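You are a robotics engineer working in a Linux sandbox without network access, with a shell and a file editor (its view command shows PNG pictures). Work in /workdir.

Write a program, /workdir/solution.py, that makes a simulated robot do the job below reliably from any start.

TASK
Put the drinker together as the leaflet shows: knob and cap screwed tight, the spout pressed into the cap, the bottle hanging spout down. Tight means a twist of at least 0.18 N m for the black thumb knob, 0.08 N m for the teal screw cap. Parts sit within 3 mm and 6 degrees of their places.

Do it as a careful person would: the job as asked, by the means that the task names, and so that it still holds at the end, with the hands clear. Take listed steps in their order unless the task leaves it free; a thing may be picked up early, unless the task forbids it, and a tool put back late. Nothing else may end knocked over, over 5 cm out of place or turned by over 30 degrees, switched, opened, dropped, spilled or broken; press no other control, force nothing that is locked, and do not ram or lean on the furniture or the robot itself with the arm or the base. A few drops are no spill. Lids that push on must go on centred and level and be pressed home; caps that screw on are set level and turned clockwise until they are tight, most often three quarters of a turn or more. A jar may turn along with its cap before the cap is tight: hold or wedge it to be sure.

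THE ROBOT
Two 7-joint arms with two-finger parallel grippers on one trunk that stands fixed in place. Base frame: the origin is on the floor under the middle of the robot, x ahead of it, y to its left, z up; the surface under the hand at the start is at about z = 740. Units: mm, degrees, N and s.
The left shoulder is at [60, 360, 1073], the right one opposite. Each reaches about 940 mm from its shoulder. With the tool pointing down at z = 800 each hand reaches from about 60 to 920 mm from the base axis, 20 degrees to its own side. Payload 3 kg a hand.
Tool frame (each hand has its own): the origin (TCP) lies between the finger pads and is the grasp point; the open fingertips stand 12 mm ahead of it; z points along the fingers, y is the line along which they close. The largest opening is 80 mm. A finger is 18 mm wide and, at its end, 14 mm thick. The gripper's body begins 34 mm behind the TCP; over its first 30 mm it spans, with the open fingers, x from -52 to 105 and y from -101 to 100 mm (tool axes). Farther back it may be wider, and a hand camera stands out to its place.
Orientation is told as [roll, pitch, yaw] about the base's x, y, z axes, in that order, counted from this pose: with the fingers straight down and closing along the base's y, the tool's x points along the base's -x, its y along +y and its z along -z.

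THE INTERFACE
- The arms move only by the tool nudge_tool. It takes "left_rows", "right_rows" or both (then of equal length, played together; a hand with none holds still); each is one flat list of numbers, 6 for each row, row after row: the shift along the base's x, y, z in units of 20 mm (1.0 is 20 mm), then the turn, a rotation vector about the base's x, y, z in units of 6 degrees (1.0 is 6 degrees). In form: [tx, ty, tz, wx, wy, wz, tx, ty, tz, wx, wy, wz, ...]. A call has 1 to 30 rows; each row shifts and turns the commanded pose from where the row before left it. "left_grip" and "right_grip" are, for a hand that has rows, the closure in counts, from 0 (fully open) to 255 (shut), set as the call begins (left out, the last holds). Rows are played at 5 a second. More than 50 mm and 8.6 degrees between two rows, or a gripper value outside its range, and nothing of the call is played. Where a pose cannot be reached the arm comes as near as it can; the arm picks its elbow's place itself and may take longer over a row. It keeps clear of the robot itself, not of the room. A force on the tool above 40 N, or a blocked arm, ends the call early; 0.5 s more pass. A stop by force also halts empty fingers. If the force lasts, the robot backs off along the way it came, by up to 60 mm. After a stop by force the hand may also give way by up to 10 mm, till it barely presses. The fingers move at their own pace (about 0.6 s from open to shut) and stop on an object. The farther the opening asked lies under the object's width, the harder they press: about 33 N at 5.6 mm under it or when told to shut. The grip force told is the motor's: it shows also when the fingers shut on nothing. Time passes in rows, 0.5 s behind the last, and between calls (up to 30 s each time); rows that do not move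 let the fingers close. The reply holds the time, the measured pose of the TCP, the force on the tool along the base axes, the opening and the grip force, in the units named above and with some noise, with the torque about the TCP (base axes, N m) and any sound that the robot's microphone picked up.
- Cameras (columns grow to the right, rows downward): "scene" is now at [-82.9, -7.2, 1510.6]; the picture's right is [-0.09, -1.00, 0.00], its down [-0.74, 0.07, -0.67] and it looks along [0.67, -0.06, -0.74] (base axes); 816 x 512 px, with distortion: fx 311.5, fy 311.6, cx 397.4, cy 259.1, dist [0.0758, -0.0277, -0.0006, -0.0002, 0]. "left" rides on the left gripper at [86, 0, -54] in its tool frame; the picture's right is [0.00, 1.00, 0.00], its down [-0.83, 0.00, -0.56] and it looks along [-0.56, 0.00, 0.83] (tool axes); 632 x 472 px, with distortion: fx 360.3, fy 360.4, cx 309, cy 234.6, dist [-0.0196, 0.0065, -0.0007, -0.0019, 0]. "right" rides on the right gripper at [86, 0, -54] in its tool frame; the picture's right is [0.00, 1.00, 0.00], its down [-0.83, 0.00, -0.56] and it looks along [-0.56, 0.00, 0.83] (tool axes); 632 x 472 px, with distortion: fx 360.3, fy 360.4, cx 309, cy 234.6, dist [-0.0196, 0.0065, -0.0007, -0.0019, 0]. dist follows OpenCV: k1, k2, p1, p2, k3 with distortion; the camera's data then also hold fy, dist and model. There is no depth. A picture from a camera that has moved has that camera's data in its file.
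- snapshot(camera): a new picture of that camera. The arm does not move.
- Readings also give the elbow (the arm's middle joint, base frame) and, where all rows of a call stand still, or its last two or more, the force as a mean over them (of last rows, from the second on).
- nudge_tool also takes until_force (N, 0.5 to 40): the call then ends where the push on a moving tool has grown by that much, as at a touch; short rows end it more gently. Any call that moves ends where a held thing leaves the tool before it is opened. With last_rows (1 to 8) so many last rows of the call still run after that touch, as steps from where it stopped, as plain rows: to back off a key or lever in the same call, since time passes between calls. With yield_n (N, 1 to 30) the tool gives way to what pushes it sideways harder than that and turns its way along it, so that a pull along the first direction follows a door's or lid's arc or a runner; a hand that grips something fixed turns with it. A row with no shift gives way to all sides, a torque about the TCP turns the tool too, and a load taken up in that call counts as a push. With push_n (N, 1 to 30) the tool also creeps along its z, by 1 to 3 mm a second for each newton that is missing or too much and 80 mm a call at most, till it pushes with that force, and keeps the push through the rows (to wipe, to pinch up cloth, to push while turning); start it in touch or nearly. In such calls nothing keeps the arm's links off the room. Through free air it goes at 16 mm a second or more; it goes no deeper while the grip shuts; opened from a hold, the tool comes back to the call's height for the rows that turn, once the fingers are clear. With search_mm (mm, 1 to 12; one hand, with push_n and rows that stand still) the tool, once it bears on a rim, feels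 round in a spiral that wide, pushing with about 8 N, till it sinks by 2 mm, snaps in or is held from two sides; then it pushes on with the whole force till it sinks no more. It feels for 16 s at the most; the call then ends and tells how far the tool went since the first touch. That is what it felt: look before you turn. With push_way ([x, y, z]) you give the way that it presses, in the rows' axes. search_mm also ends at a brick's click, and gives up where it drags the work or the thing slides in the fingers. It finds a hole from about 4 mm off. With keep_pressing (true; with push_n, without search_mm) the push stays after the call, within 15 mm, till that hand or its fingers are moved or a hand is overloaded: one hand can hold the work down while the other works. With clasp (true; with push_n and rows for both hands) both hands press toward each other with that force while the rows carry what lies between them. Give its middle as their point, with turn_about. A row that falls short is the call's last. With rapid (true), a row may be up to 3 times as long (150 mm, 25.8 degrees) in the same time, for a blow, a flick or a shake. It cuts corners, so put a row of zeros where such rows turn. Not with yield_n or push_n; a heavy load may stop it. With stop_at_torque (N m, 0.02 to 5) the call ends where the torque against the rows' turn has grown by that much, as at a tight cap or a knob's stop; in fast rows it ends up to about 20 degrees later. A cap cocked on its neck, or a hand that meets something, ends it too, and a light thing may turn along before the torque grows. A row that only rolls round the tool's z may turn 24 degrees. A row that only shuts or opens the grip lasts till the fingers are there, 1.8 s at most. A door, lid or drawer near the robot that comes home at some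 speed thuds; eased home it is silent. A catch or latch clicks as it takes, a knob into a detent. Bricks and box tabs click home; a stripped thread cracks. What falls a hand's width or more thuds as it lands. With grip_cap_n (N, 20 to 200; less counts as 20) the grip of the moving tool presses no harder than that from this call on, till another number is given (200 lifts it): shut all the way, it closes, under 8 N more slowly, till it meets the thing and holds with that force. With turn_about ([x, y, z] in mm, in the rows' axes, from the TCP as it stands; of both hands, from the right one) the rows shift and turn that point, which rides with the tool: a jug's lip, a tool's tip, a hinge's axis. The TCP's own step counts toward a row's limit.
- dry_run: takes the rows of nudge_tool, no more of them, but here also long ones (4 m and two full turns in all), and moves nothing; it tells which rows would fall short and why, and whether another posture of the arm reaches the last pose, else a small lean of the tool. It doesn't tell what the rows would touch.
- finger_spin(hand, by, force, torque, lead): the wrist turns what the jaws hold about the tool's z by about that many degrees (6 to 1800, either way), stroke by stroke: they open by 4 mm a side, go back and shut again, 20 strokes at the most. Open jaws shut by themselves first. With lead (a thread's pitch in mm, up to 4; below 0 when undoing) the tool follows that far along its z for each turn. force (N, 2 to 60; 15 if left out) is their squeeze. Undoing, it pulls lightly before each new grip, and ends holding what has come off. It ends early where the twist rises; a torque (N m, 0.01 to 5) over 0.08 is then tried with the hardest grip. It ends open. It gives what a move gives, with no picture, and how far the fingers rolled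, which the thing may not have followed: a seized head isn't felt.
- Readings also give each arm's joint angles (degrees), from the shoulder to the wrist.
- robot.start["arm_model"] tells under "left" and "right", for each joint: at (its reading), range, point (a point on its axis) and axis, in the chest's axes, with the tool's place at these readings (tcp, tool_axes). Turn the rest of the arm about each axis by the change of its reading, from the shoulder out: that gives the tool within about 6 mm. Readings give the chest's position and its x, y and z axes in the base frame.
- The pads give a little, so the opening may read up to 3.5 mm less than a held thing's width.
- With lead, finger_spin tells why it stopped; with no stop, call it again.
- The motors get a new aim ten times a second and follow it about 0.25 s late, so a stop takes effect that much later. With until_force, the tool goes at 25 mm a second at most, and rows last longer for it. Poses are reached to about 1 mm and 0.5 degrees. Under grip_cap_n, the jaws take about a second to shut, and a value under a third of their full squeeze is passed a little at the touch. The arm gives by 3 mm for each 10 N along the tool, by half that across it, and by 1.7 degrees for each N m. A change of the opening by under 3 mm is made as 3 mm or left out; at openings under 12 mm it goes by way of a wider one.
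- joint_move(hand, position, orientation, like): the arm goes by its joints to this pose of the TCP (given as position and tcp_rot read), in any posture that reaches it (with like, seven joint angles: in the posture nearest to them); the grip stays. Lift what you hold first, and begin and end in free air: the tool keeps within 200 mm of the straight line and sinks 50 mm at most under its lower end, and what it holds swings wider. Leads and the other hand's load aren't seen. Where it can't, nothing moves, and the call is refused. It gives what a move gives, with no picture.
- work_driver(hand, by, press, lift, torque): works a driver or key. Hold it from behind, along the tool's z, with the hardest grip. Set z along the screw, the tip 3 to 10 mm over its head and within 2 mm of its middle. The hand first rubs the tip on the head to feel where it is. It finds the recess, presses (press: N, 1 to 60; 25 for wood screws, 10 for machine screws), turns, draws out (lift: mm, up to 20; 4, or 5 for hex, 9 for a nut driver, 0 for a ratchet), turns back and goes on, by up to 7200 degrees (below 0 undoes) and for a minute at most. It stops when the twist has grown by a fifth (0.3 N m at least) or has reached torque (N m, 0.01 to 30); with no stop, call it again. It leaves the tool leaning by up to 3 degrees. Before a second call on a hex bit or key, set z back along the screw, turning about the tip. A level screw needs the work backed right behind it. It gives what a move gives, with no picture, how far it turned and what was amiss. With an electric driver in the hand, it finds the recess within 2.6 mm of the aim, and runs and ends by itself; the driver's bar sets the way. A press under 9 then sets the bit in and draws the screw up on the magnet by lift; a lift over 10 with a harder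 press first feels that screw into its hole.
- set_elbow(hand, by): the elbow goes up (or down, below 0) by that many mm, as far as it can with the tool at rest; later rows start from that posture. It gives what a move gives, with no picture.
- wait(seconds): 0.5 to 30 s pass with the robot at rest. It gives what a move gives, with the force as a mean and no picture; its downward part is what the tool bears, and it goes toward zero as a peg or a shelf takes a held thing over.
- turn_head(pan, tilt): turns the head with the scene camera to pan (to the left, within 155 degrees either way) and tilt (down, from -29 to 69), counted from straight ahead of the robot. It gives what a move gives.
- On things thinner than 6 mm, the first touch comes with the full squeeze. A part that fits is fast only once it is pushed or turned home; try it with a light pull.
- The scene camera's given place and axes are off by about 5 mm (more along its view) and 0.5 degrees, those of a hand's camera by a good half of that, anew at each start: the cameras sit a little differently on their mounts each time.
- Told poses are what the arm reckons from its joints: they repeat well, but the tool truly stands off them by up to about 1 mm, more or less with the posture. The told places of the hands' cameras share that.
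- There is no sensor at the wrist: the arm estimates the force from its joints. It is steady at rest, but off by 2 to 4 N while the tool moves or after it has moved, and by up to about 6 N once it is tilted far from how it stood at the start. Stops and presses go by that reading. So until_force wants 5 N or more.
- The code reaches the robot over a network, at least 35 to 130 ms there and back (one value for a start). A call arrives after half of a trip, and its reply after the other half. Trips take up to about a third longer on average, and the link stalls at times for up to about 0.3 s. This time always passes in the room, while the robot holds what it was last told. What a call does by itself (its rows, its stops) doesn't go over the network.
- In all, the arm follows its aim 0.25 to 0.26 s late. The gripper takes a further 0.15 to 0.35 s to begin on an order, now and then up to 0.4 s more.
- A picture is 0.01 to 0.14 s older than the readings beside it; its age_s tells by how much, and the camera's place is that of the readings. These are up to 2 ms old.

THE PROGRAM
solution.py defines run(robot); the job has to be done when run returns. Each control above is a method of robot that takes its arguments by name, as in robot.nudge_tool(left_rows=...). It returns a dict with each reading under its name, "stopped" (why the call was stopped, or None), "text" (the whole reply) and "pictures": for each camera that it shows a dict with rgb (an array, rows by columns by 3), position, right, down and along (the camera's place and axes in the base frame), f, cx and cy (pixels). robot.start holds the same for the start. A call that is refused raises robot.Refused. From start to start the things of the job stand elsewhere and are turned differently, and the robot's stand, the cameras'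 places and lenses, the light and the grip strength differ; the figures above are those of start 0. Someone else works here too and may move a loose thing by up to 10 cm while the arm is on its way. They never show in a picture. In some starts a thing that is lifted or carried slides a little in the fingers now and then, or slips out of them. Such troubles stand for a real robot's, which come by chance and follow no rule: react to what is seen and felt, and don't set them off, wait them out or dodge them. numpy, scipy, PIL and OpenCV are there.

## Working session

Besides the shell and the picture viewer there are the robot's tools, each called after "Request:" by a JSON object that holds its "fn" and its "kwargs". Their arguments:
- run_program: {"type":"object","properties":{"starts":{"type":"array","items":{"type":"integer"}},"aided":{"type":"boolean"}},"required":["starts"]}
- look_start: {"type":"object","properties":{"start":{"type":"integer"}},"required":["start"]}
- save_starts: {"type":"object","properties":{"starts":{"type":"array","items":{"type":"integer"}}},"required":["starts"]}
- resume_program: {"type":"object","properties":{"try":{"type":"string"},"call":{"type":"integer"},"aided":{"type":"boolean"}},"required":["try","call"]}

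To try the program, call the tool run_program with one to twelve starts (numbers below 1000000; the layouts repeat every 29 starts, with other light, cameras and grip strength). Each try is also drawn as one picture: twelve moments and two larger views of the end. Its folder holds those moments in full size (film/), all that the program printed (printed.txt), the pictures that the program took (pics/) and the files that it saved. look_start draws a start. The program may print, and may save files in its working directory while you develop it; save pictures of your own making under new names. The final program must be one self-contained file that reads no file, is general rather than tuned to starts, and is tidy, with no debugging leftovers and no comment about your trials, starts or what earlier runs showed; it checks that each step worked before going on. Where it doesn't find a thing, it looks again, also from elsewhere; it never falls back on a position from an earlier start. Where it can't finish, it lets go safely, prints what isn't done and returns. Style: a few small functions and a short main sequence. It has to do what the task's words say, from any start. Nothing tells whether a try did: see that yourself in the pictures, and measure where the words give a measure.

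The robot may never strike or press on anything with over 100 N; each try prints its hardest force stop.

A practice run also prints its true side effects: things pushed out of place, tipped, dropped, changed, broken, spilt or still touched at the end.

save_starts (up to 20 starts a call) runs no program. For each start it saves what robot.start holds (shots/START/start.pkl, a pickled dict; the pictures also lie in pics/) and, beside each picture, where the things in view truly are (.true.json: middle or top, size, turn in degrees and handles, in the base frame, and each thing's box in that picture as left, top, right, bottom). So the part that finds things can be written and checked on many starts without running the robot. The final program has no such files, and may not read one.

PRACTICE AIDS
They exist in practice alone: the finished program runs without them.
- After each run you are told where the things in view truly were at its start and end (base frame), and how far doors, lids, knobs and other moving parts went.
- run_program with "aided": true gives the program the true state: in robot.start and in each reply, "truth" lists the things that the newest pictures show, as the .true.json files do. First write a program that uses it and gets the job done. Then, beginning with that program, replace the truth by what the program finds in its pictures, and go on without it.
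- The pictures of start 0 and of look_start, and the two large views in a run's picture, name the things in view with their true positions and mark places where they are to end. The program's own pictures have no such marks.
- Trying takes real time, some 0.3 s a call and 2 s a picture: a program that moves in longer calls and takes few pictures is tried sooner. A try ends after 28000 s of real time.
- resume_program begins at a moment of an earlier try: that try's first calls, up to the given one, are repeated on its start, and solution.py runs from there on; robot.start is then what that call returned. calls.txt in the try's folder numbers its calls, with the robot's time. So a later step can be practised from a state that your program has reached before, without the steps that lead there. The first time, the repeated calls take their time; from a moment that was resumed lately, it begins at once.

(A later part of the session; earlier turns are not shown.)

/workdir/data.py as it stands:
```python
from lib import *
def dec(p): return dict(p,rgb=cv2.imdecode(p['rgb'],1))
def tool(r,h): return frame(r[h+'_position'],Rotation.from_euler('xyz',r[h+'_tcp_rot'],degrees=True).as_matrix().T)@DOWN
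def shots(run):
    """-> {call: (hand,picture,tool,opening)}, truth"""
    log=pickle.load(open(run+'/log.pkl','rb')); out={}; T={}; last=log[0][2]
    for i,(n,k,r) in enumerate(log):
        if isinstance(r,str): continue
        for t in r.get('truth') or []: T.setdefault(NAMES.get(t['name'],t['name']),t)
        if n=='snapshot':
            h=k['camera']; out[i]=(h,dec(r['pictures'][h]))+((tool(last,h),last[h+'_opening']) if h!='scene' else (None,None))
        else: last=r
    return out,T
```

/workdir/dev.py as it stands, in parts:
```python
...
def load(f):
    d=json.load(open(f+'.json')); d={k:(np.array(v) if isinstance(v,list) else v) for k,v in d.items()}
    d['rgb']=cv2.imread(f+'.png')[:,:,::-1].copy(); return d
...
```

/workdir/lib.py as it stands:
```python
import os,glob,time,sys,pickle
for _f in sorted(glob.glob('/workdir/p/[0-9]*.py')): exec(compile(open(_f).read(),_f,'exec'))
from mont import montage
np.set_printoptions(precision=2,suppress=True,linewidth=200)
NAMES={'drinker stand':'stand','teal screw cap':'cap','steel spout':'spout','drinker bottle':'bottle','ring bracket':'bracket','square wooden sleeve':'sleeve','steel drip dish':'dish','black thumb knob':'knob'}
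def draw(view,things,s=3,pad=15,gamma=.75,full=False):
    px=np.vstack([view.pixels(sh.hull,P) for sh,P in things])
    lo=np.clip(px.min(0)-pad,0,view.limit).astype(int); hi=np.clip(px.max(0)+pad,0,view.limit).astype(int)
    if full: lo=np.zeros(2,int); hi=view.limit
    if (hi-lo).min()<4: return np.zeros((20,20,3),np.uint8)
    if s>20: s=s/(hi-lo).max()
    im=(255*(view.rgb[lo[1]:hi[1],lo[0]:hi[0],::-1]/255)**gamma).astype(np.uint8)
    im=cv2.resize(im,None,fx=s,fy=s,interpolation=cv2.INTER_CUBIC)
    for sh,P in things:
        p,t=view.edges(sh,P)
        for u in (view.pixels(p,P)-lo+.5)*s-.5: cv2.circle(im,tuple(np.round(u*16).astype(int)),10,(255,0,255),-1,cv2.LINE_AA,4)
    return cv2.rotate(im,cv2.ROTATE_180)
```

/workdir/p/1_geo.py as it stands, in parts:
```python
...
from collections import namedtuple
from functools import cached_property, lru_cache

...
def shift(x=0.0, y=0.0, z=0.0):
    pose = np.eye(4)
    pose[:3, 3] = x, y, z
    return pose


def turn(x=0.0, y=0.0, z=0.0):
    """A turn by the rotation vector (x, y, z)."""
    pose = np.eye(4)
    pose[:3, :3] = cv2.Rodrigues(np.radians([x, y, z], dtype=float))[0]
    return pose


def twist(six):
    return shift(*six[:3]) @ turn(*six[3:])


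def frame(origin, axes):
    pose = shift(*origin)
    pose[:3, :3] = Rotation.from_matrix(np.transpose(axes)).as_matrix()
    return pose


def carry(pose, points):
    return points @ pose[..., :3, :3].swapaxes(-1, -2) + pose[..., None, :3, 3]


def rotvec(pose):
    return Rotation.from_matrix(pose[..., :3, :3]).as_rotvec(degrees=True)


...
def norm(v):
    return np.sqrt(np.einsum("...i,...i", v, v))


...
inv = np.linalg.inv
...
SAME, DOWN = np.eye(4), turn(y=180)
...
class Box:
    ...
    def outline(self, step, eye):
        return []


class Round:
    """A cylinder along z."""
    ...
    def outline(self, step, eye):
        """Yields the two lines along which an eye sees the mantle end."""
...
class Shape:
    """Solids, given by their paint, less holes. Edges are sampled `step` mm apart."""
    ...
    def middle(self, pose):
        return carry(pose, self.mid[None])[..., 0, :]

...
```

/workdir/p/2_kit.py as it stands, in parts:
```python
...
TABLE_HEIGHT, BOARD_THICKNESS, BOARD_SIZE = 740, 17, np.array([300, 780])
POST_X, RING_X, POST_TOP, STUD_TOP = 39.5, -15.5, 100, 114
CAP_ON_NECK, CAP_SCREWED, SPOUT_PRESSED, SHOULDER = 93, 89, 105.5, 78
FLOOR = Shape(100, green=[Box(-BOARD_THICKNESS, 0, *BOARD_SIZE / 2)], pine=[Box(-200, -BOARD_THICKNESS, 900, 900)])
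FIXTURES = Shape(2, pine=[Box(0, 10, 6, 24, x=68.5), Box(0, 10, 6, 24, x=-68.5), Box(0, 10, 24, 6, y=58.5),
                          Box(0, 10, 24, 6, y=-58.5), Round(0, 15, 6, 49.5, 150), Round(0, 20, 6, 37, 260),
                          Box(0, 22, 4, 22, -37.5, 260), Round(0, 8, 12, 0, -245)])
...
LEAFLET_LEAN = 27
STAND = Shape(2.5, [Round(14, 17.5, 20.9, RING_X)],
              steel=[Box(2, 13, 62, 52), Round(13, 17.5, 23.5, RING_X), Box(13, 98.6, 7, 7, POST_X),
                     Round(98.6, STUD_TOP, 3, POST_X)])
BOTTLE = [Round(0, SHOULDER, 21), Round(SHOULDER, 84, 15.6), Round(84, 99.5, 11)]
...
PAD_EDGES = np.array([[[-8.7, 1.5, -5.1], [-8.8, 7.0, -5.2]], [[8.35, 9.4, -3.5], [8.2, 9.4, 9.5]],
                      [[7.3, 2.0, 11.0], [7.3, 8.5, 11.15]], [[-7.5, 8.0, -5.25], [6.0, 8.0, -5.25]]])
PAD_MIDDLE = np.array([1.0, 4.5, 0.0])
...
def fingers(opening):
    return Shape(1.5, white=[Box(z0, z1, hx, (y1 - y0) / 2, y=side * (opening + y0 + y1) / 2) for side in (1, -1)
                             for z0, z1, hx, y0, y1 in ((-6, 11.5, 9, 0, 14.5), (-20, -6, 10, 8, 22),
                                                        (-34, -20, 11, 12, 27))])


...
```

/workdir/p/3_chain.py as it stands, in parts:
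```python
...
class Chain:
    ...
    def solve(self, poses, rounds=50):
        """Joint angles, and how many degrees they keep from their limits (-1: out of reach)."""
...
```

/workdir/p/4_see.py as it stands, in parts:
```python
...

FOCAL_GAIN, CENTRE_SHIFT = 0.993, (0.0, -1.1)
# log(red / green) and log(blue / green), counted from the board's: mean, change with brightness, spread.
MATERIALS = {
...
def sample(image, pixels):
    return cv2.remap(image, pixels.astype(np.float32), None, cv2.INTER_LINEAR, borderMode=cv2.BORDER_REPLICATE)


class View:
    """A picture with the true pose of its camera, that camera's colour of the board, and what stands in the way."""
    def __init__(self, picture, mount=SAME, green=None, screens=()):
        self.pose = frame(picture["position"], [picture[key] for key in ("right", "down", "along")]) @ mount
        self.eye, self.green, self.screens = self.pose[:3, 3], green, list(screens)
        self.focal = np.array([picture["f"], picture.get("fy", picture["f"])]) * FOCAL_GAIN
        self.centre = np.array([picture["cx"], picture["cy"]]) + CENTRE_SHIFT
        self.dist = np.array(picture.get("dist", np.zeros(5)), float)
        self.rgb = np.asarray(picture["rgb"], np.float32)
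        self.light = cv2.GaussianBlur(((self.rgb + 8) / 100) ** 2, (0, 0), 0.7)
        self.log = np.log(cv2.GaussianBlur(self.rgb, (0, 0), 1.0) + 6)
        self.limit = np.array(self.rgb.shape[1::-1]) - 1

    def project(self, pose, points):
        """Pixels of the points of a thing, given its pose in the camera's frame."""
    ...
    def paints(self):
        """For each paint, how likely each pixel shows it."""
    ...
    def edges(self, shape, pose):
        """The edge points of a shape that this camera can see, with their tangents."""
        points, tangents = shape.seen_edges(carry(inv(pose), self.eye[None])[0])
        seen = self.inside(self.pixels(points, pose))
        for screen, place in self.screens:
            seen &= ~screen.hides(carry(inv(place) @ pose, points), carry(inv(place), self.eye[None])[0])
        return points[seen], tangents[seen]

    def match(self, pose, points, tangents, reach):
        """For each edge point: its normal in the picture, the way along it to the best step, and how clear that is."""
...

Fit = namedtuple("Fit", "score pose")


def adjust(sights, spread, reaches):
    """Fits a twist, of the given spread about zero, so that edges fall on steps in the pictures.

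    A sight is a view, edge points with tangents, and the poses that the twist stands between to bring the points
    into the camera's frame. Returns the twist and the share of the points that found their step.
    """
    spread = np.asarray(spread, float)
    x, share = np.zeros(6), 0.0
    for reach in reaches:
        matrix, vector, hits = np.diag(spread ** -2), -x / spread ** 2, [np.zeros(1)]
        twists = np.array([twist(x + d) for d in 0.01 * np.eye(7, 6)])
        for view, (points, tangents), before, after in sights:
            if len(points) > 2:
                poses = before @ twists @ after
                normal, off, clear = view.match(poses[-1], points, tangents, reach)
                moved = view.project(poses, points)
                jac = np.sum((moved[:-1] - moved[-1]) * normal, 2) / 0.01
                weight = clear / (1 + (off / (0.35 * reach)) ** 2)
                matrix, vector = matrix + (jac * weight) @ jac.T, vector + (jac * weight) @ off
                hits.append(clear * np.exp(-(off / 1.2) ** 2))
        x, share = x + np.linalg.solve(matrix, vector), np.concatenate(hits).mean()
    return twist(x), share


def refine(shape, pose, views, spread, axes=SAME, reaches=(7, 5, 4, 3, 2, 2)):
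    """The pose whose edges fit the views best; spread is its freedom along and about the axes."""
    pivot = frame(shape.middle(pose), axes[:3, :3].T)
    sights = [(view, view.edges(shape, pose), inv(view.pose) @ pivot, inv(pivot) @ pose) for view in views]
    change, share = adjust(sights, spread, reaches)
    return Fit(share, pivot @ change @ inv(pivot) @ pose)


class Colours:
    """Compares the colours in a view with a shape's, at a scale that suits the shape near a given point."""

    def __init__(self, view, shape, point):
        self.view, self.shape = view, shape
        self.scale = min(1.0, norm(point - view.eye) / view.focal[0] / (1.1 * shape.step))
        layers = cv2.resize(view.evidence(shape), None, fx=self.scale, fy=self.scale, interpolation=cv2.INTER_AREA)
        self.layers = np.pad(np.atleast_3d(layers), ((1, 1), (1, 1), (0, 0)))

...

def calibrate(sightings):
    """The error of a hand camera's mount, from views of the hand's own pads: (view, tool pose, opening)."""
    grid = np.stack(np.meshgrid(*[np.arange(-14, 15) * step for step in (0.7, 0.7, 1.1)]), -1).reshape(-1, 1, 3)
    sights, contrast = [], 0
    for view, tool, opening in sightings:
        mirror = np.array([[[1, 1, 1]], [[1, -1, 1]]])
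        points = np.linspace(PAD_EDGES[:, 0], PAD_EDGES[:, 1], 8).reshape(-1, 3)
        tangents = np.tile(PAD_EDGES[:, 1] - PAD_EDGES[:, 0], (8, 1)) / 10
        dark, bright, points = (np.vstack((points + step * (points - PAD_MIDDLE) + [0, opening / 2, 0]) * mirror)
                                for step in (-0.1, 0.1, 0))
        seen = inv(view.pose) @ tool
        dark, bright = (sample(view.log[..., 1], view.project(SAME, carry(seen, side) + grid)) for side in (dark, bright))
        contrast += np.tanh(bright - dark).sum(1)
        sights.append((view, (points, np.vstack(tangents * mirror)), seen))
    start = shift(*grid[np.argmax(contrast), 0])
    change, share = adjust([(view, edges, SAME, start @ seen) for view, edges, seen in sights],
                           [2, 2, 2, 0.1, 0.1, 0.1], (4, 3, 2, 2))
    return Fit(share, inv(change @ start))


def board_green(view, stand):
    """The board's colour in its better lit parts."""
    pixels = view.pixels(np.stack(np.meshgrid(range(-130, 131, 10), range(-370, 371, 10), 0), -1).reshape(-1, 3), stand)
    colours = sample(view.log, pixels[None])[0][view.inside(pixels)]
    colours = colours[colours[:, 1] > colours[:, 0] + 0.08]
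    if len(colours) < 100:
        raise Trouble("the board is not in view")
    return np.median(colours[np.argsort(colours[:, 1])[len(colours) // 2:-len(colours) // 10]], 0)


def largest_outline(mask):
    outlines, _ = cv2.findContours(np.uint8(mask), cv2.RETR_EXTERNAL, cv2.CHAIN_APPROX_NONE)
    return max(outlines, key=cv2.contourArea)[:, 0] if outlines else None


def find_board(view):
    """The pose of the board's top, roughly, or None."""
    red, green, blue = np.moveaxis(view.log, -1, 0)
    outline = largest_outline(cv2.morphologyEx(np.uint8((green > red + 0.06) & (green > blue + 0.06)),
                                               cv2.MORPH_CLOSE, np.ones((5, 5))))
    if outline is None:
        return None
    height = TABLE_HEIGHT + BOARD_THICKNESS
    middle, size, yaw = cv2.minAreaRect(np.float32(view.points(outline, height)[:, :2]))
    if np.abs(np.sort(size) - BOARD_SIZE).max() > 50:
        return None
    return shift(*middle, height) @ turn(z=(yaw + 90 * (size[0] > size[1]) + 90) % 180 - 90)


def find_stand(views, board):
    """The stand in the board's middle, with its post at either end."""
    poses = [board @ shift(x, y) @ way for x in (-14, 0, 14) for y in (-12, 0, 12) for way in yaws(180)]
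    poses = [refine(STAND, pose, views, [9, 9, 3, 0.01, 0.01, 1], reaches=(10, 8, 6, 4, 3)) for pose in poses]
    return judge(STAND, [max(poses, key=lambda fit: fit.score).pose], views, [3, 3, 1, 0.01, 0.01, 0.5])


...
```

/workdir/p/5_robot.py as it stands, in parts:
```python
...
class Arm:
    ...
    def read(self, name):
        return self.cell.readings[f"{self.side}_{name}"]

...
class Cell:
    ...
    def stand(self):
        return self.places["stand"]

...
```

View /workdir/v/a.png

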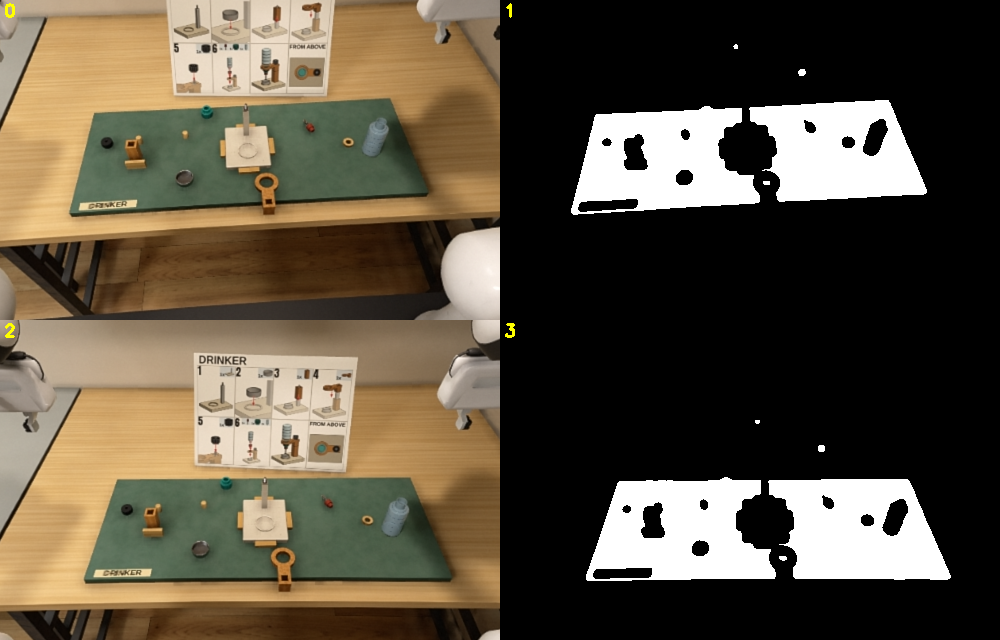

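```bash
cd /workdir; python3 - <<'E'
s=open('p/4_see.py').read()
s=s.replace('''def largest_outline(mask):
    outlines, _ = cv2.findContours(np.uint8(mask), cv2.RETR_EXTERNAL, cv2.CHAIN_APPROX_NONE)
    return max(outlines, key=cv2.contourArea)[:, 0] if outlines else None
''','''def main_outline(mask):
    """The pixels round the large patches of a mask, or None."""
    outlines, _ = cv2.findContours(np.uint8(mask), cv2.RETR_EXTERNAL, cv2.CHAIN_APPROX_NONE)
    areas = [cv2.contourArea(outline) for outline in outlines]
    large = [outline[:, 0] for outline, area in zip(outlines, areas) if area > 0.3 * max(areas)]
    return np.vstack(large) if large else None
''').replace("largest_outline(","main_outline(").replace("""cv2.morphologyEx(np.uint8((green > red + 0.06) & (green > blue + 0.06)),
                                               cv2.MORPH_CLOSE, np.ones((5, 5))))""","(green > red + 0.06) & (green > blue + 0.06))")
open('p/4_see.py','w').write(s)
E
cat > t19.py <<'E'
from data import *
def pads(opening):
    mirror=np.array([[[1,1,1]],[[1,-1,1]]]); p=np.linspace(PAD_EDGES[:,0],PAD_EDGES[:,1],8).reshape(-1,3); t=np.tile(PAD_EDGES[:,1]-PAD_EDGES[:,0],(8,1))/10
    return np.vstack((p+[0,opening/2,0])*mirror),np.vstack(t*mirror)
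BOARD=Shape(6,green=[Box(-17,0,150,390)])
for run in sorted(glob.glob('runs/014_*'))[int(sys.argv[1])::2]:
    if not os.path.exists(run+'/marks.pkl'): continue
    S,T=shots(run); marks=pickle.load(open(run+'/marks.pkl','rb')); st0=shift(*T['stand']['centre'][:2],757)
    for h,(_,a,b) in zip(('left','right'),marks):
        mine=[(i,)+s for i,s in S.items() if s[0]==h]; M=calibrate([(View(p),t,o) for i,_,p,t,o in mine[:2]]).pose
        sights=[]
        for i,_,p,t,o in mine:
            if i in(mine[0][0],mine[1][0]) or a<=i<b:
                v=View(p,M,None,[(fingers(round(o)),t),(FIXTURES,st0)]); v.f0=v.focal.copy()
                if i<a: sights.append((v,pads(o),t,3.,0))
                else: sights.append((v,v.edges(STAND,st0),st0,.3,1))
        out=f'{run[-2:]} {h[0]}'
        for sp in ([1e-3]*7,[3,3,3,.3,.3,.3,1e-3],[3,3,3,.3,.3,.3,1]):
          sp=np.array(sp+[3,3,3,1]); x=np.zeros(11)
          for reach in (6,4,3,3,2,2,2):
            A=np.diag(sp**-2.);b_=-x/sp**2;hit=[]
            for v,(p,t),P,wt,m in sights:
                def pr(x): v.focal=v.f0*(1+x[6]/100); return inv(twist(x[:6]))@inv(v.pose)@P@(twist([*x[7:10],0,0,x[10]]) if m else SAME)
                n,off,cl=v.match(pr(x),p,t,reach); u=v.project(pr(x),p); J=np.array([((v.project(pr(x+1e-3*e),p)-u)*n).sum(1)/1e-3 for e in np.eye(11)])
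                w=wt*cl/(1+(off/(.35*reach))**2); A+=(J*w)@J.T;b_+=(J*w)@off; hit.append(cl*np.exp(-(off/1.2)**2))
            x+=np.linalg.solve(A,b_)
          out+=f' | {x[7:10].round(1)} {np.concatenate(hit).mean():.2f}'
        print(out,x[:7].round(1),flush=True)
E
(python3 t19.py 0 > /tmp/a0 & python3 t19.py 1 > /tmp/a1; wait; cat /tmp/a0 /tmp/a1)
```

```text
58 l | [ 0.7 -0.2 -2.2] 0.43 | [ 1.3  1.5 -4.1] 0.64 | [ 1.3  1.5 -3.5] 0.64 [-1.6 -0.   0.4  0.   0.8 -0.4 -0.5]
58 r | [-0.2  0.8 -3.2] 0.71 | [-0.2  0.8 -3.2] 0.71 | [-0.1  0.8 -2.3] 0.71 [-0.2 -0.3  0.7 -0.2  0.  -0.1 -0.6]
60 l | [ 1.2  0.1 -4.5] 0.64 | [ 1.2 -0.2 -3.9] 0.71 | [ 1.2 -0.1 -3.6] 0.71 [-0.4 -0.3  0.3 -0.2  0.2 -0.  -0.2]
60 r | [ 0.2 -0.5 -0.7] 0.68 | [ 0.3 -0.5 -2.5] 0.71 | [ 0.4 -0.5 -1.3] 0.72 [ 0.1  0.1  0.6  0.1 -0.1 -0.  -0.8]
64 l | [-1.8 -0.2  0.5] 0.51 | [-1.7  0.2 -2.1] 0.59 | [-1.7 -0.1  0.4] 0.63 [ 0.4 -0.   1.6 -0.  -0.2  0.2 -1.8]
64 r | [-1.3  0.7  0.6] 0.56 | [-1.4  0.5 -2.8] 0.71 | [-1.3  0.5 -1.1] 0.72 [-0.3  0.3  0.9  0.2  0.2 -0.  -1.2]
71 l | [-0.1 -1.5  0.4] 0.46 | [-0.5 -1.3 -3.2] 0.61 | [-0.5 -1.3 -1.3] 0.62 [ 1.   0.3  0.9  0.2 -0.5  0.3 -1.2]
71 r | [0.  0.  0.8] 0.46 | [-0.6  0.2 -2.3] 0.59 | [-0.5  0.2 -1.1] 0.60 [ 0.6  0.6  0.5  0.3 -0.3  0.1 -0.8]
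78 l | [-1.1  0.5  2.1] 0.49 | [-1.7  1.1 -2. ] 0.63 | [-1.9  1.   0.4] 0.68 [-0.8  0.7  1.3  0.4  0.4 -0.1 -1.8]
78 r | [-1.4  0.9  0.5] 0.53 | [-1.6  1.6 -3. ] 0.67 | [-1.5  1.6 -1.6] 0.68 [-0.4  0.7  0.6  0.4  0.2 -0.  -1. ]
82 l | [ 0.8 -0.8 -0.7] 0.41 | [-0.2 -1.6 -3.3] 0.63 | [-0.2 -1.6 -2.9] 0.63 [ 1.5  0.3  0.   0.2 -0.8  0.2 -0.3]
82 r | [-0.3 -0.6 -0.7] 0.54 | [-0.8 -0.6 -3.1] 0.68 | [-0.7 -0.6 -2. ] 0.68 [ 0.7  0.2  0.5  0.1 -0.4  0.1 -0.7]
59 l | [ 0.1  0.  -1.7] 0.59 | [-0.2 -0.1 -3.1] 0.71 | [-0.2 -0.1 -2.6] 0.70 [-0.5  0.2  0.3  0.1  0.3 -0.1 -0.4]
59 r | [ 0.1 -0.4 -0.3] 0.58 | [-0.4 -0.5 -2.5] 0.69 | [-0.3 -0.4 -1. ] 0.70 [ 0.8  0.2  1.   0.1 -0.4  0.2 -1.2]
62 l | [ 0.6 -0.2 -4.1] 0.73 | [ 0.6 -0.2 -4.1] 0.74 | [ 0.6 -0.2 -3.6] 0.74 [ 0.1 -0.1  0.3 -0.1 -0.1  0.  -0.3]
62 r | [-0.3 -0.4 -0.3] 0.54 | [-0.5 -0.3 -2.9] 0.65 | [-0.5 -0.3 -1.8] 0.66 [ 0.5  0.4  0.4  0.3 -0.2  0.1 -0.7]
68 l | [-1.2 -0.9  0.4] 0.55 | [-0.9 -0.5 -3.7] 0.69 | [-0.8 -0.5 -2. ] 0.70 [ 0.1  0.6  0.7  0.4 -0.1  0.  -1.2]
68 r | [-0.3  0.2 -0. ] 0.47 | [-1.   1.  -3.3] 0.61 | [-0.9  1.  -1.8] 0.61 [ 0.2  0.8  0.5  0.5 -0.1 -0.  -1. ]
79 l | [-0.8 -1.   2.1] 0.48 | [-1.6 -1.2 -3.3] 0.69 | [-1.6 -1.2 -2. ] 0.69 [ 0.9  1.3  0.3  0.8 -0.4  0.3 -0.9]
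79 r | [-0.6 -1.   0.2] 0.49 | [-1.8 -0.6 -3.6] 0.68 | [-1.7 -0.6 -1.8] 0.68 [ 0.3  0.7  0.7  0.4 -0.1  0.  -1.1]
83 l | [-1.1 -1.2  2.1] 0.43 | [-1.5 -1.3 -3.1] 0.53 | [-1.4 -1.3 -2.1] 0.53 [ 1.   1.1  0.   0.7 -0.5  0.2 -0.7]
83 r | [-0.1 -0.4  1.1] 0.43 | [-0.8 -0.2 -2.5] 0.55 | [-1.   0.1  0.6] 0.61 [-0.1  0.3  1.8  0.2  0.  -0.  -2.2]
```

```bash
cd /workdir; cat > t20.py <<'E'
from data import *
run='runs/014_start62'; S,T=shots(run); marks=pickle.load(open(run+'/marks.pkl','rb')); a,b=marks[0][1:]
h,p,t,o=[s for i,s in S.items() if a<=i<b][1]
im=cv2.rotate(p['rgb'][...,::-1],cv2.ROTATE_180)[40:400,150:480]
cv2.imwrite('v/a.png',cv2.resize(im,None,fx=3.3,fy=3.3,interpolation=cv2.INTER_CUBIC))
E
python3 t20.py
```

```text
(no output)
```

View /workdir/v/a.png

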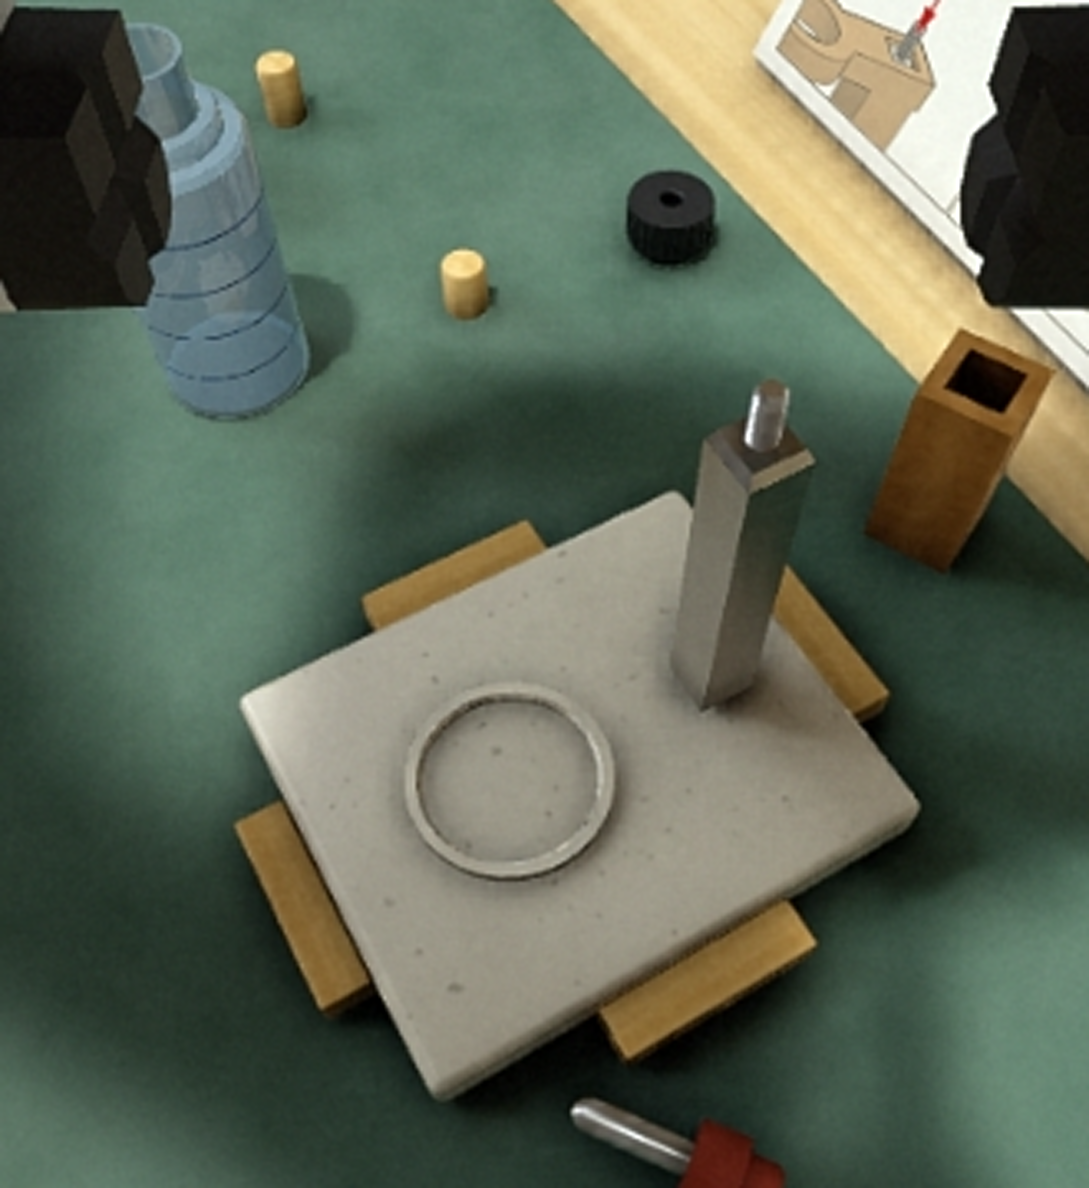

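```bash
cd /workdir; cat > t21.py <<'E'
from data import *
def pads(opening):
    mirror=np.array([[[1,1,1]],[[1,-1,1]]]); p=np.linspace(PAD_EDGES[:,0],PAD_EDGES[:,1],8).reshape(-1,3); t=np.tile(PAD_EDGES[:,1]-PAD_EDGES[:,0],(8,1))/10
    return np.vstack((p+[0,opening/2,0])*mirror),np.vstack(t*mirror)
BOARD=Shape(6,green=[Box(-17,0,150,390)])
G='focal k1 plate_r plate_z foot_r foot_z post_r post_z post_x ring_ro ring_ri ring_z ring_x stud_z fix_out fix_len fix_z board_r board_z bottom_z floor_z'.split(); gi={n:i for i,n in enumerate(G)}
def basis(kind,p,t):
    B=np.zeros((len(p),len(G),3)); x,y,z=p.T; hor=np.abs(t[:,2])<.5; ex,ey,ez=np.eye(3)
    def put(n,m,v): B[m,gi[n]]=np.broadcast_to(v,p.shape)[m]
    if kind=='stand':
        out=np.c_[np.sign(x)*(abs(x)>61.9),np.sign(y)*(abs(y)>51.9),0*x]; plate=out.any(1)
        put('plate_r',plate&(z>2.1),out); put('plate_z',plate&hor&(z>12),ez); put('foot_r',plate&(z<2.1),out); put('foot_z',plate&hor&(z<2.1),ez)
        post=(abs(x-POST_X)<7.1)&(abs(y)<7.1); put('post_x',post,ex); put('post_r',post,np.c_[np.sign(x-POST_X)*(abs(x-POST_X)>6.9),np.sign(y)*(abs(y)>6.9),0*x]); put('post_z',post&hor&(abs(z-98.6)<.1),ez); put('stud_z',post&hor&(z>113),ez)
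        r=np.hypot(x-RING_X,y); ring=r<24; u=np.c_[x-RING_X,y,0*x]/np.maximum(r,1)[:,None]
        put('ring_x',ring,ex); put('ring_ro',ring&(r>22),u); put('ring_ri',ring&(r<22),u); put('ring_z',ring&(z>17),ez); put('floor_z',(ring|post)&hor&(z<15),ez)
    if kind=='fix':
        put('fix_out',abs(x)>74.4,np.sign(x)[:,None]*ex); put('fix_out',abs(y)>64.4,np.sign(y)[:,None]*ey)
        put('fix_len',(abs(x)>60)&(abs(y)>23.9),np.sign(y)[:,None]*ey); put('fix_len',(abs(y)>50)&(abs(x)>23.9),np.sign(x)[:,None]*ex); put('fix_z',hor&(z>9),ez)
    if kind=='board':
        put('board_r',z>-99,np.c_[np.sign(x)*(abs(x)>149.9),np.sign(y)*(abs(y)>389.9),0*x]); put('board_z',hor&(z>-1),ez); put('bottom_z',hor&(z<-16),ez)
    return B
BLOCKS=Shape(2,pine=FIXTURES.solids[:4])
runs=[r for r in sorted(glob.glob('runs/014_*')) if os.path.exists(r+'/marks.pkl')]; sights=[]; sp=[2,1]+[1.5]*(len(G)-2); info=[]
for run in runs:
    S,T=shots(run); st0=shift(*T['stand']['centre'][:2],757); o=len(sp); sp+=[3,3,.5,.3]+[.4,.4,.01,.3]
    for h in('left','right'):
        mine=[s for s in S.values() if s[0]==h]; M=calibrate([(View(p),t,op) for _,p,t,op in mine[:2]]).pose; c=len(sp); sp+=[3,3,3,.4,.4,.4,.3]; info.append((run[-2:],h[0],o,c))
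        for n,(_,p,t,op) in enumerate(mine):
            v=View(p,M,None,[(fingers(round(op)),t)]); del v.rgb,v.log; v.f0=v.focal.copy(); v.k0=v.dist[0]
            if n<2: e=pads(op); sights.append((v,e,t,3.,None,c,0*basis('',*e)))
            if n==0: continue
            for kind,sh,scr in(('stand',STAND,FIXTURES),('fix',BLOCKS,STAND),('board',BOARD,STAND)):
                v.screens[1:]=[(scr,st0)]; e=v.edges(sh,st0)
                if len(e[0])>30: sights.append((v,e,st0,.2,(o,kind!='stand'),c,basis(kind,*e)))
sp=np.array(sp); x=np.zeros(len(sp)); ng=len(G)
for reach in (7,6,5,4,3,3,2,2,2,2):
    A=np.diag(sp**-2.); b=-x/sp**2; hit=[]
    for v,(p,t),P,wt,o,c,B in sights:
        v.focal=v.f0*(1+(x[0]+x[c+6])/100); v.dist[0]=v.k0+x[1]/100; p=p+np.einsum('g,ngk->nk',x[:ng],B)
        if o:
            s=x[o[0]:o[0]+4]+o[1]*x[o[0]+4:o[0]+8]; P=P@twist([*s[:3],0,0,s[3]])
        Q=inv(twist(x[c:c+6]))@inv(v.pose)@P; n,off,cl=v.match(Q,p,t,reach); q=carry(Q,p); u=v.project(SAME,q)
        g=np.stack([((v.project(SAME,q+.01*e)-u)*n).sum(1)/.01 for e in np.eye(3)],1); go=g@Q[:3,:3]
        Jg=np.einsum('nk,ngk->ng',go,B); rad=((u-v.centre)*n).sum(1)/100; Jg[:,0]=rad; Jg[:,1]=rad*((q[:,:2]/q[:,2:])**2).sum(1)
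        J=[Jg,-g,-np.cross(q,g)*np.pi/180,rad[:,None]]; idx=list(range(ng))+list(range(c,c+7))
        if o:
            Jo=np.c_[go,np.cross(p,go)[:,2]*np.pi/180]; J+=[Jo]*(1+o[1]); idx+=list(range(o[0],o[0]+4+4*o[1]))
        J=np.hstack(J); w=wt*cl/(1+(off/(.35*reach))**2); A[np.ix_(idx,idx)]+=(J.T*w)@J; b[idx]+=(J.T*w)@off; hit.append(cl*np.exp(-(off/1.2)**2))
    x+=np.linalg.solve(A,b)
print(np.concatenate(hit).mean(),{n:round(float(x[i]),2) for n,i in gi.items()})
for r,h,o,c in info: print(r,h,x[o:o+8].round(1) if h=='l' else ' '*40,x[c:c+7].round(2))
print(np.mean([x[c:c+7] for *_,c in info],0),np.std([x[c:c+7] for *_,c in info],0))
E
time python3 t21.py
```

```text
0.6488885316246031 {'focal': 0.48, 'k1': -0.14, 'plate_r': -0.66, 'plate_z': -0.63, 'foot_r': -0.55, 'foot_z': -0.44, 'post_r': 0.01, 'post_z': -0.69, 'post_x': -1.35, 'ring_ro': -1.57, 'ring_ri': 0.52, 'ring_z': -2.9, 'ring_x': -0.34, 'stud_z': -1.45, 'fix_out': -0.24, 'fix_len': -0.27, 'fix_z': -0.67, 'board_r': -0.18, 'board_z': -0.8, 'bottom_z': -1.16, 'floor_z': 0.24}
58 l [ 0.7  0.9 -1.4 -0.1  0.2  0.   0.   0.1] [-0.81  0.01 -0.34 -0.02  0.4  -0.18  0.01]
58 r                                          [-0.35 -0.18 -0.81 -0.12  0.09 -0.23  0.61]
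59 l [ 0.4 -0.3 -0.7 -0.1 -0.  -0.2  0.  -0. ] [ 0.01  0.06 -0.66  0.01  0.07  0.18  0.4 ]
59 r                                          [ 0.6   0.23 -0.68  0.13 -0.31  0.1   0.21]
60 l [ 1.2 -0.3 -1.4 -0.2  0.1 -0.1  0.   0.1] [-0.45 -0.2  -0.68 -0.17  0.23 -0.03  0.58]
60 r                                          [ 0.22  0.55 -1.17  0.32 -0.09  0.11  0.69]
62 l [ 0.6 -0.3 -0.8 -0.2  0.1 -0.1  0.   0.1] [ 0.31 -0.26 -0.39 -0.22 -0.1   0.22  0.3 ]
62 r                                          [ 0.35  0.31 -0.81  0.2  -0.2   0.05  0.39]
64 l [-1.   0.4  1.5  0.1  0.  -0.   0.   0. ] [ 0.05 -0.14 -0.05 -0.05 -0.01  0.07 -0.39]
64 r                                          [-0.39 -0.04  0.02  0.    0.2  -0.08 -0.52]
68 l [-0.1 -0.4  0.1 -0.1  0.1 -0.  -0.   0. ] [-0.11  0.49 -0.57  0.29  0.04 -0.01 -0.01]
68 r                                          [ 0.14  0.77 -1.01  0.48 -0.1  -0.07  0.36]
71 l [-0.1  0.2  1.  -0.1  0.2 -0.3  0.   0. ] [ 0.26  0.27 -0.28  0.16 -0.14  0.05 -0.23]
71 r                                          [ 0.32  0.26 -0.34  0.16 -0.17  0.07 -0.23]
78 l [-1.3  1.5  0.8  0.1  0.  -0.   0.   0.1] [-0.46  0.82 -0.29  0.53  0.3   0.02 -0.59]
78 r                                          [-0.38  0.44 -0.42  0.26  0.19 -0.08 -0.19]
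79 l [-1.1 -1.   0.6 -0.   0.  -0.3 -0.  -0. ] [ 0.66  0.94 -0.61  0.57 -0.31  0.22 -0.28]
79 r                                          [ 0.28  0.4  -0.09  0.25 -0.15  0.02 -0.59]
82 l [ 0.  -0.7 -0.3 -0.1  0.1 -0.3 -0.   0. ] [ 0.81  0.09 -0.8   0.01 -0.47  0.04  0.56]
82 r                                          [ 0.54  0.1  -0.51  0.06 -0.28  0.1   0.07]
83 l [-0.7 -0.6  1.6  0.1  0.1 -0.2 -0.  -0.2] [ 0.56  0.55 -0.16  0.38 -0.3   0.09 -0.63]
83 r                                          [ 0.02  0.51 -0.18  0.32 -0.    0.02 -0.51]
[ 0.1   0.27 -0.49  0.16 -0.05  0.03  0.  ] [0.42 0.33 0.31 0.22 0.22 0.11 0.43]
real	0m52.102s
user	0m47.398s
sys	0m5.422s
```

```bash
cd /workdir; python3 - <<'E'
s=open('p/1_geo.py').read()
s=s.replace('''def twist(six):
    return shift(*six[:3]) @ turn(*six[3:])
''','''def twists(sixes):
    """Poses from rows of a shift and a rotation vector."""
    poses = np.tile(SAME, (len(sixes), 1, 1))
    poses[:, :3, :3], poses[:, :3, 3] = Rotation.from_rotvec(sixes[:, 3:], degrees=True).as_matrix(), sixes[:, :3]
    return poses
''')
open('p/1_geo.py','w').write(s)
s=open('p/2_kit.py').read()
s=s.replace("39.5, -15.5, 100, 114","38, -16, 100, 114")
s=s.replace('''STAND = Shape(2.5, [Round(14, 17.5, 20.9, RING_X)],
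              steel=[Box(2, 13, 62, 52), Round(13, 17.5, 23.5, RING_X), Box(13, 98.6, 7, 7, POST_X),
                     Round(98.6, STUD_TOP, 3, POST_X)])''','''STAND = Shape(2.5, [Round(13.9, 17, 20.9, RING_X)],
              steel=[Box(2.3, 13.1, 61.4, 51.4), Round(13.1, 17, 23.3, RING_X), Box(13.1, 98.6, 7, 7, POST_X),
                     Round(98.6, 113.3, 3, POST_X)])
BOARD = Shape(6, green=FLOOR.paints["green"])''')
open('p/2_kit.py','w').write(s)
s=open('p/4_see.py').read()
s=s.replace(" * FOCAL_GAIN","").replace(" + CENTRE_SHIFT","").replace("FOCAL_GAIN, CENTRE_SHIFT = 0.993, (0.0, -1.1)\n","")
a=s.index('def adjust('); b=s.index('class Colours')
s=s[:a]+'''def adjust(sights, spread, reaches):
    """Fits numbers, of the given spread about zero, so that edges fall on steps in the pictures.

    A sight is a view, edge points with their tangents, and a function that gives for rows of the numbers the poses
    of the points in the camera's frame. Returns the numbers and how well each point found its step.
    """
    spread = np.asarray(spread, float)
    x = np.zeros(len(spread))
    for reach in reaches:
        matrix, vector, hits = np.diag(spread ** -2), -x / spread ** 2, [np.zeros(1)]
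        for view, (points, tangents), posed in sights:
            if len(points) > 2:
                poses = posed(x + 0.01 * np.eye(len(x) + 1, len(x)))
                normal, off, clear = view.match(poses[-1], points, tangents, reach)
                moved = view.project(poses, points)
                jac = np.sum((moved[:-1] - moved[-1]) * normal, 2) / 0.01
                weight = clear / (1 + (off / (0.35 * reach)) ** 2) * min(1, SURE_POINTS / len(points))
                matrix, vector = matrix + (jac * weight) @ jac.T, vector + (jac * weight) @ off
                hits.append(clear * np.exp(-(off / 1.2) ** 2))
        x = x + np.linalg.solve(matrix, vector)
    return x, np.concatenate(hits)


def refine(shape, pose, views, spread, axes=SAME, reaches=(7, 5, 4, 3, 2, 2)):
    """The pose whose edges fit the views best; spread is its freedom along and about the axes."""
    pivot = frame(shape.middle(pose), axes[:3, :3].T)

    def posed(x, view=None):
        return (inv(view.pose) @ pivot if view else pivot) @ twists(x) @ inv(pivot) @ pose

    x, hits = adjust([(view, view.edges(shape, pose), partial(posed, view=view)) for view in views], spread, reaches)
    return Fit(hits.mean(), posed(x[None])[0])


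'''+s[b:]
s=s.replace('''Fit = namedtuple("Fit", "score pose")
''','''Fit = namedtuple("Fit", "score pose")
SURE_POINTS = 60
''')
a=s.index('def calibrate('); b=s.index('def board_green')
s=s[:a]+'''def pad_edges(opening, grown=0.0):
    """Points and tangents along the edges of the finger pads that a hand's camera sees."""
    mirror = np.array([[[1, 1, 1]], [[1, -1, 1]]])
    points = np.linspace(PAD_EDGES[:, 0], PAD_EDGES[:, 1], 8).reshape(-1, 3)
    tangents = np.tile(PAD_EDGES[:, 1] - PAD_EDGES[:, 0], (8, 1)) / 10
    points = points + grown * (points - PAD_MIDDLE) + [0, opening / 2, 0]
    return np.vstack(points * mirror), np.vstack(tangents * mirror)


def find_pads(sightings):
    """How far a hand's camera sits off its told place, from views of the hand's own pads: (view, tool, opening)."""
    grid = np.stack(np.meshgrid(*[np.arange(-14, 15) * step for step in (0.7, 0.7, 1.1)]), -1).reshape(-1, 1, 3)
    contrast = 0
    for view, tool, opening in sightings:
        dark, bright = (carry(inv(view.pose) @ tool, pad_edges(opening, grown)[0]) + grid for grown in (-0.1, 0.1))
        dark, bright = (sample(view.log[..., 1], view.project(SAME, points)) for points in (dark, bright))
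        contrast += np.tanh(bright - dark).sum(1)
    start = shift(*grid[np.argmax(contrast), 0])
    sights = [(view, pad_edges(opening), lambda x, seen=start @ inv(view.pose) @ tool: twists(x) @ seen)
              for view, tool, opening in sightings]
    x, hits = adjust(sights, [2, 2, 2, 0.1, 0.1, 0.1], (4, 3, 2, 2))
    return Fit(hits.mean(), inv(twists(x[None])[0] @ start))


def calibrate(sightings, views, stand):
    """Corrects a camera's mount and focal length, and the stand's pose, by views of the pads and of the stand."""
    def camera(x):
        zoom = np.tile(SAME, (len(x), 1, 1))
        zoom[:, [0, 1], [0, 1]] += x[:, 12:] / 100
        return zoom @ twists(x[:, :6])

    def on_hand(seen):
        return lambda x: camera(x) @ seen

    def on_table(view):
        return lambda x: camera(x) @ inv(view.pose) @ stand @ twists(x[:, 6:12])

    sights = 4 * [(view, pad_edges(opening), on_hand(inv(view.pose) @ tool)) for view, tool, opening in sightings]
    sights += [(view, view.edges(shape, stand), on_table(view)) for view in views for shape in (STAND, BOARD)]
    x, hits = adjust(sights, [2, 2, 2, 0.4, 0.4, 0.4, 4, 4, 2, 0.01, 0.01, 1, 0.5], (9, 7, 5, 4, 3, 3, 2, 2))
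    return hits.mean(), inv(camera(x[None])[0]), stand @ twists(x[None, 6:12])[0]


'''+s[b:]
s=s.replace("[9, 9, 3, 0.01, 0.01, 1]","[9, 9, 1, 0.01, 0.01, 1]")
open('p/4_see.py','w').write(s)
s=open('p/1_geo.py').read()
s=s.replace("cached_property, lru_cache","cached_property, lru_cache, partial")
open('p/1_geo.py','w').write(s)
E
cat > t22.py <<'E'
from data import *
out={}
for run in sorted(glob.glob('runs/014_*')):
    if not os.path.exists(run+'/marks.pkl'): continue
    S,T=shots(run); marks=pickle.load(open(run+'/marks.pkl','rb')); st0=shift(*T['stand']['centre'][:2],757); line=run[-2:]; out[run]={}
    for h,(_,a,b) in zip(('left','right'),marks):
        mine=[(i,)+s for i,s in S.items() if s[0]==h]; sh,M=find_pads([(View(p),t,o) for i,_,p,t,o in mine[:2]])
        mk=lambda p,t,o:View(p,M,None,[(fingers(round(o)),t),(FIXTURES,st0),(STAND,st0)][:2])
        sg=[(mk(p,t,o),t,o) for i,_,p,t,o in mine[:2]]; views=[sg[1][0]]+[mk(p,t,o) for i,_,p,t,o in mine if a<=i<b]
        sc,C,st=calibrate(sg,views,st0@shift(1.5,-1.5,1)); out[run][h]=(M@C,st,board_green(views[0],st))
        line+=f' | {sh:.2f} {sc:.2f} {(st-st0)[:3,3].round(1)} yaw {rotvec(st)[2]:.1f} t{C[:3,3].round(1)} r{rotvec(C).round(1)} f{100/norm(C[:3,0])-100:.1f}'
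    print(line)
pickle.dump(out,open('v/cal.pkl','wb'))
E
time python3 t22.py
```

```text
58 | 0.90 0.74 [ 2.   2.1 -3.7] yaw 0.2 t[-1.2 -0.1 -0.5] r[-0.1  0.6 -0.3] f0.6 | 0.93 0.77 [ 0.7  0.8 -2.1] yaw -0.1 t[-0.2 -0.4  0.1] r[-0.2  0.1 -0.2] f0.1
59 | 0.94 0.74 [ 0.4 -0.  -2.1] yaw 0.1 t[-0.4  0.  -0.2] r[ 0.   0.2 -0. ] f0.2 | 0.94 0.76 [ 0.3 -0.6 -1.2] yaw -0.2 t[0.7 0.  0.1] r[ 0.  -0.3  0.2] f-0.1
60 | 0.94 0.75 [ 1.9 -0.4 -3.2] yaw 0.0 t[-0.5 -0.4 -0.2] r[-0.2  0.3 -0.1] f0.4 | 0.95 0.75 [ 1.2 -0.5 -1.6] yaw -0.0 t[ 0.   0.2 -0.1] r[ 0.1 -0.  -0. ] f0.0
62 | 0.96 0.78 [ 1.3 -0.4 -2.8] yaw 0.1 t[-0.  -0.3 -0. ] r[-0.2  0.  -0. ] f0.2 | 0.94 0.73 [ 0.3 -0.4 -1.1] yaw -0.2 t[0.3 0.1 0.1] r[ 0.  -0.2  0.1] f-0.2
64 | 0.83 0.69 [-1.3 -0.3  0.9] yaw 0.1 t[ 0.1 -0.4  0.7] r[-0.3 -0.   0.1] f-0.7 | 0.95 0.78 [-0.7  0.5  0.5] yaw -0.0 t[-0.2 -0.3  0.7] r[-0.2  0.1  0. ] f-0.8
68 | 0.95 0.72 [-0.1 -0.7 -1.2] yaw -0.1 t[-0.1  0.3  0. ] r[ 0.2  0.1 -0. ] f-0.2 | 0.89 0.67 [-0.1  1.  -0.9] yaw -0.1 t[0.1 0.4 0.2] r[ 0.3 -0.1 -0.1] f-0.4
71 | 0.93 0.62 [-0.2 -2.1 -0.6] yaw -0.1 t[0.4 0.1 0.3] r[ 0.1 -0.2  0.1] f-0.4 | 0.89 0.65 [ 0.1 -0.1  0.2] yaw -0.1 t[ 0.3 -0.   0.4] r[-0.  -0.1  0.1] f-0.5
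78 | 0.94 0.68 [-1.5  1.   0.2] yaw 0.2 t[-0.4  0.5  0.5] r[ 0.3  0.2 -0.1] f-0.9 | 0.95 0.73 [-1.   1.8 -0.5] yaw 0.0 t[-0.2  0.3  0.3] r[0.2 0.1 0. ] f-0.5
79 | 0.94 0.73 [-1.  -1.8 -0.3] yaw -0.0 t[0.6 0.6 0.3] r[ 0.4 -0.2  0.2] f-0.6 | 0.94 0.76 [-1.3 -0.6 -1.2] yaw -0.1 t[0.3 0.3 0.3] r[ 0.2 -0.1  0.1] f-0.5
82 | 0.95 0.64 [ 0.4 -2.5 -1.5] yaw -0.3 t[ 1.  -0.2 -0. ] r[-0.1 -0.5  0.1] f0.1 | 0.96 0.74 [-0.1 -0.7 -1.3] yaw -0.2 t[ 0.6 -0.1  0.3] r[-0.1 -0.3  0.1] f-0.3
83 | 0.96 0.67 [-0.7 -2.4  0.2] yaw -0.1 t[0.7 0.3 0.3] r[ 0.2 -0.3  0.1] f-0.6 | 0.92 0.67 [-0.4 -0.   0.4] yaw -0.0 t[-0.1  0.2  0.5] r[ 0.1  0.1 -0. ] f-0.6
real	0m34.239s
user	0m28.373s
sys	0m5.273s
```

```bash
cd /workdir; sed -i 's/4, 4, 2, 0.01, 0.01, 1, 0.5\]/4, 4, 0.02, 0.01, 0.01, 1, 0.5]/' p/4_see.py; sed -i 's/st0@shift(1.5,-1.5,1)/st0@shift(1.5,-1.5,-.5)/' t22.py; python3 t22.py
```

```text
58 | 0.90 0.64 [ 2.4  2.2 -0.5] yaw 0.0 t[-1.  -0.6  0.6] r[-0.4  0.5 -0.3] f-0.4 | 0.93 0.73 [ 0.8  0.8 -0.5] yaw -0.0 t[-0.3 -0.7  0.7] r[-0.4  0.1 -0.2] f-0.5
59 | 0.94 0.70 [ 0.6  0.1 -0.5] yaw 0.1 t[-0.3 -0.2  0.4] r[-0.1  0.2 -0. ] f-0.4 | 0.94 0.75 [ 0.4 -0.6 -0.5] yaw -0.2 t[ 0.7 -0.   0.3] r[-0.  -0.3  0.2] f-0.4
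60 | 0.94 0.68 [ 2.2 -0.5 -0.5] yaw -0.0 t[-0.5 -0.7  0.8] r[-0.4  0.2 -0. ] f-0.5 | 0.95 0.74 [ 1.3 -0.5 -0.5] yaw 0.0 t[-0.   0.   0.3] r[ 0. -0. -0.] f-0.3
62 | 0.96 0.71 [ 1.5 -0.4 -0.5] yaw -0.0 t[ 0.1 -0.7  0.8] r[-0.4 -0.   0. ] f-0.5 | 0.94 0.73 [ 0.3 -0.4 -0.5] yaw -0.1 t[ 0.3 -0.   0.3] r[-0.  -0.1  0.1] f-0.4
64 | 0.83 0.65 [-1.3 -0.4 -0.5] yaw 0.2 t[ 0.  -0.2  0.2] r[-0.1  0.   0.1] f-0.2 | 0.95 0.75 [-0.8  0.5 -0.5] yaw -0.1 t[-0.2 -0.2  0.4] r[-0.1  0.1  0. ] f-0.4
68 | 0.95 0.72 [-0.1 -0.7 -0.5] yaw -0.1 t[-0.1  0.3  0.3] r[ 0.2  0.1 -0. ] f-0.5 | 0.89 0.67 [-0.1  1.  -0.5] yaw -0.1 t[0.1 0.3 0.3] r[ 0.2 -0.1 -0.1] f-0.6
71 | 0.93 0.61 [-0.2 -2.2 -0.5] yaw -0.1 t[0.4 0.1 0.3] r[ 0.1 -0.2  0.1] f-0.4 | 0.89 0.64 [ 0.1 -0.1 -0.5] yaw -0.1 t[0.3 0.1 0.2] r[ 0.  -0.2  0.1] f-0.3
78 | 0.94 0.67 [-1.5  1.  -0.5] yaw 0.2 t[-0.5  0.6  0.3] r[ 0.4  0.2 -0.1] f-0.6 | 0.95 0.73 [-1.   1.8 -0.5] yaw 0.0 t[-0.2  0.3  0.3] r[0.2 0.1 0. ] f-0.5
79 | 0.94 0.73 [-1.  -1.8 -0.5] yaw -0.0 t[0.6 0.6 0.2] r[ 0.4 -0.2  0.2] f-0.5 | 0.94 0.76 [-1.2 -0.6 -0.5] yaw -0.1 t[0.3 0.2 0.6] r[ 0.1 -0.1  0.1] f-0.7
82 | 0.95 0.62 [ 0.5 -2.5 -0.5] yaw -0.3 t[ 1.  -0.4  0.4] r[-0.2 -0.5  0.2] f-0.3 | 0.96 0.74 [-0.  -0.7 -0.5] yaw -0.2 t[ 0.5 -0.2  0.6] r[-0.1 -0.3  0.1] f-0.5
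83 | 0.96 0.66 [-0.8 -2.4 -0.5] yaw -0.1 t[0.6 0.4 0.1] r[ 0.2 -0.3  0.1] f-0.3 | 0.92 0.65 [-0.4 -0.1 -0.5] yaw -0.1 t[-0.1  0.3  0.2] r[ 0.2  0.  -0. ] f-0.4
```

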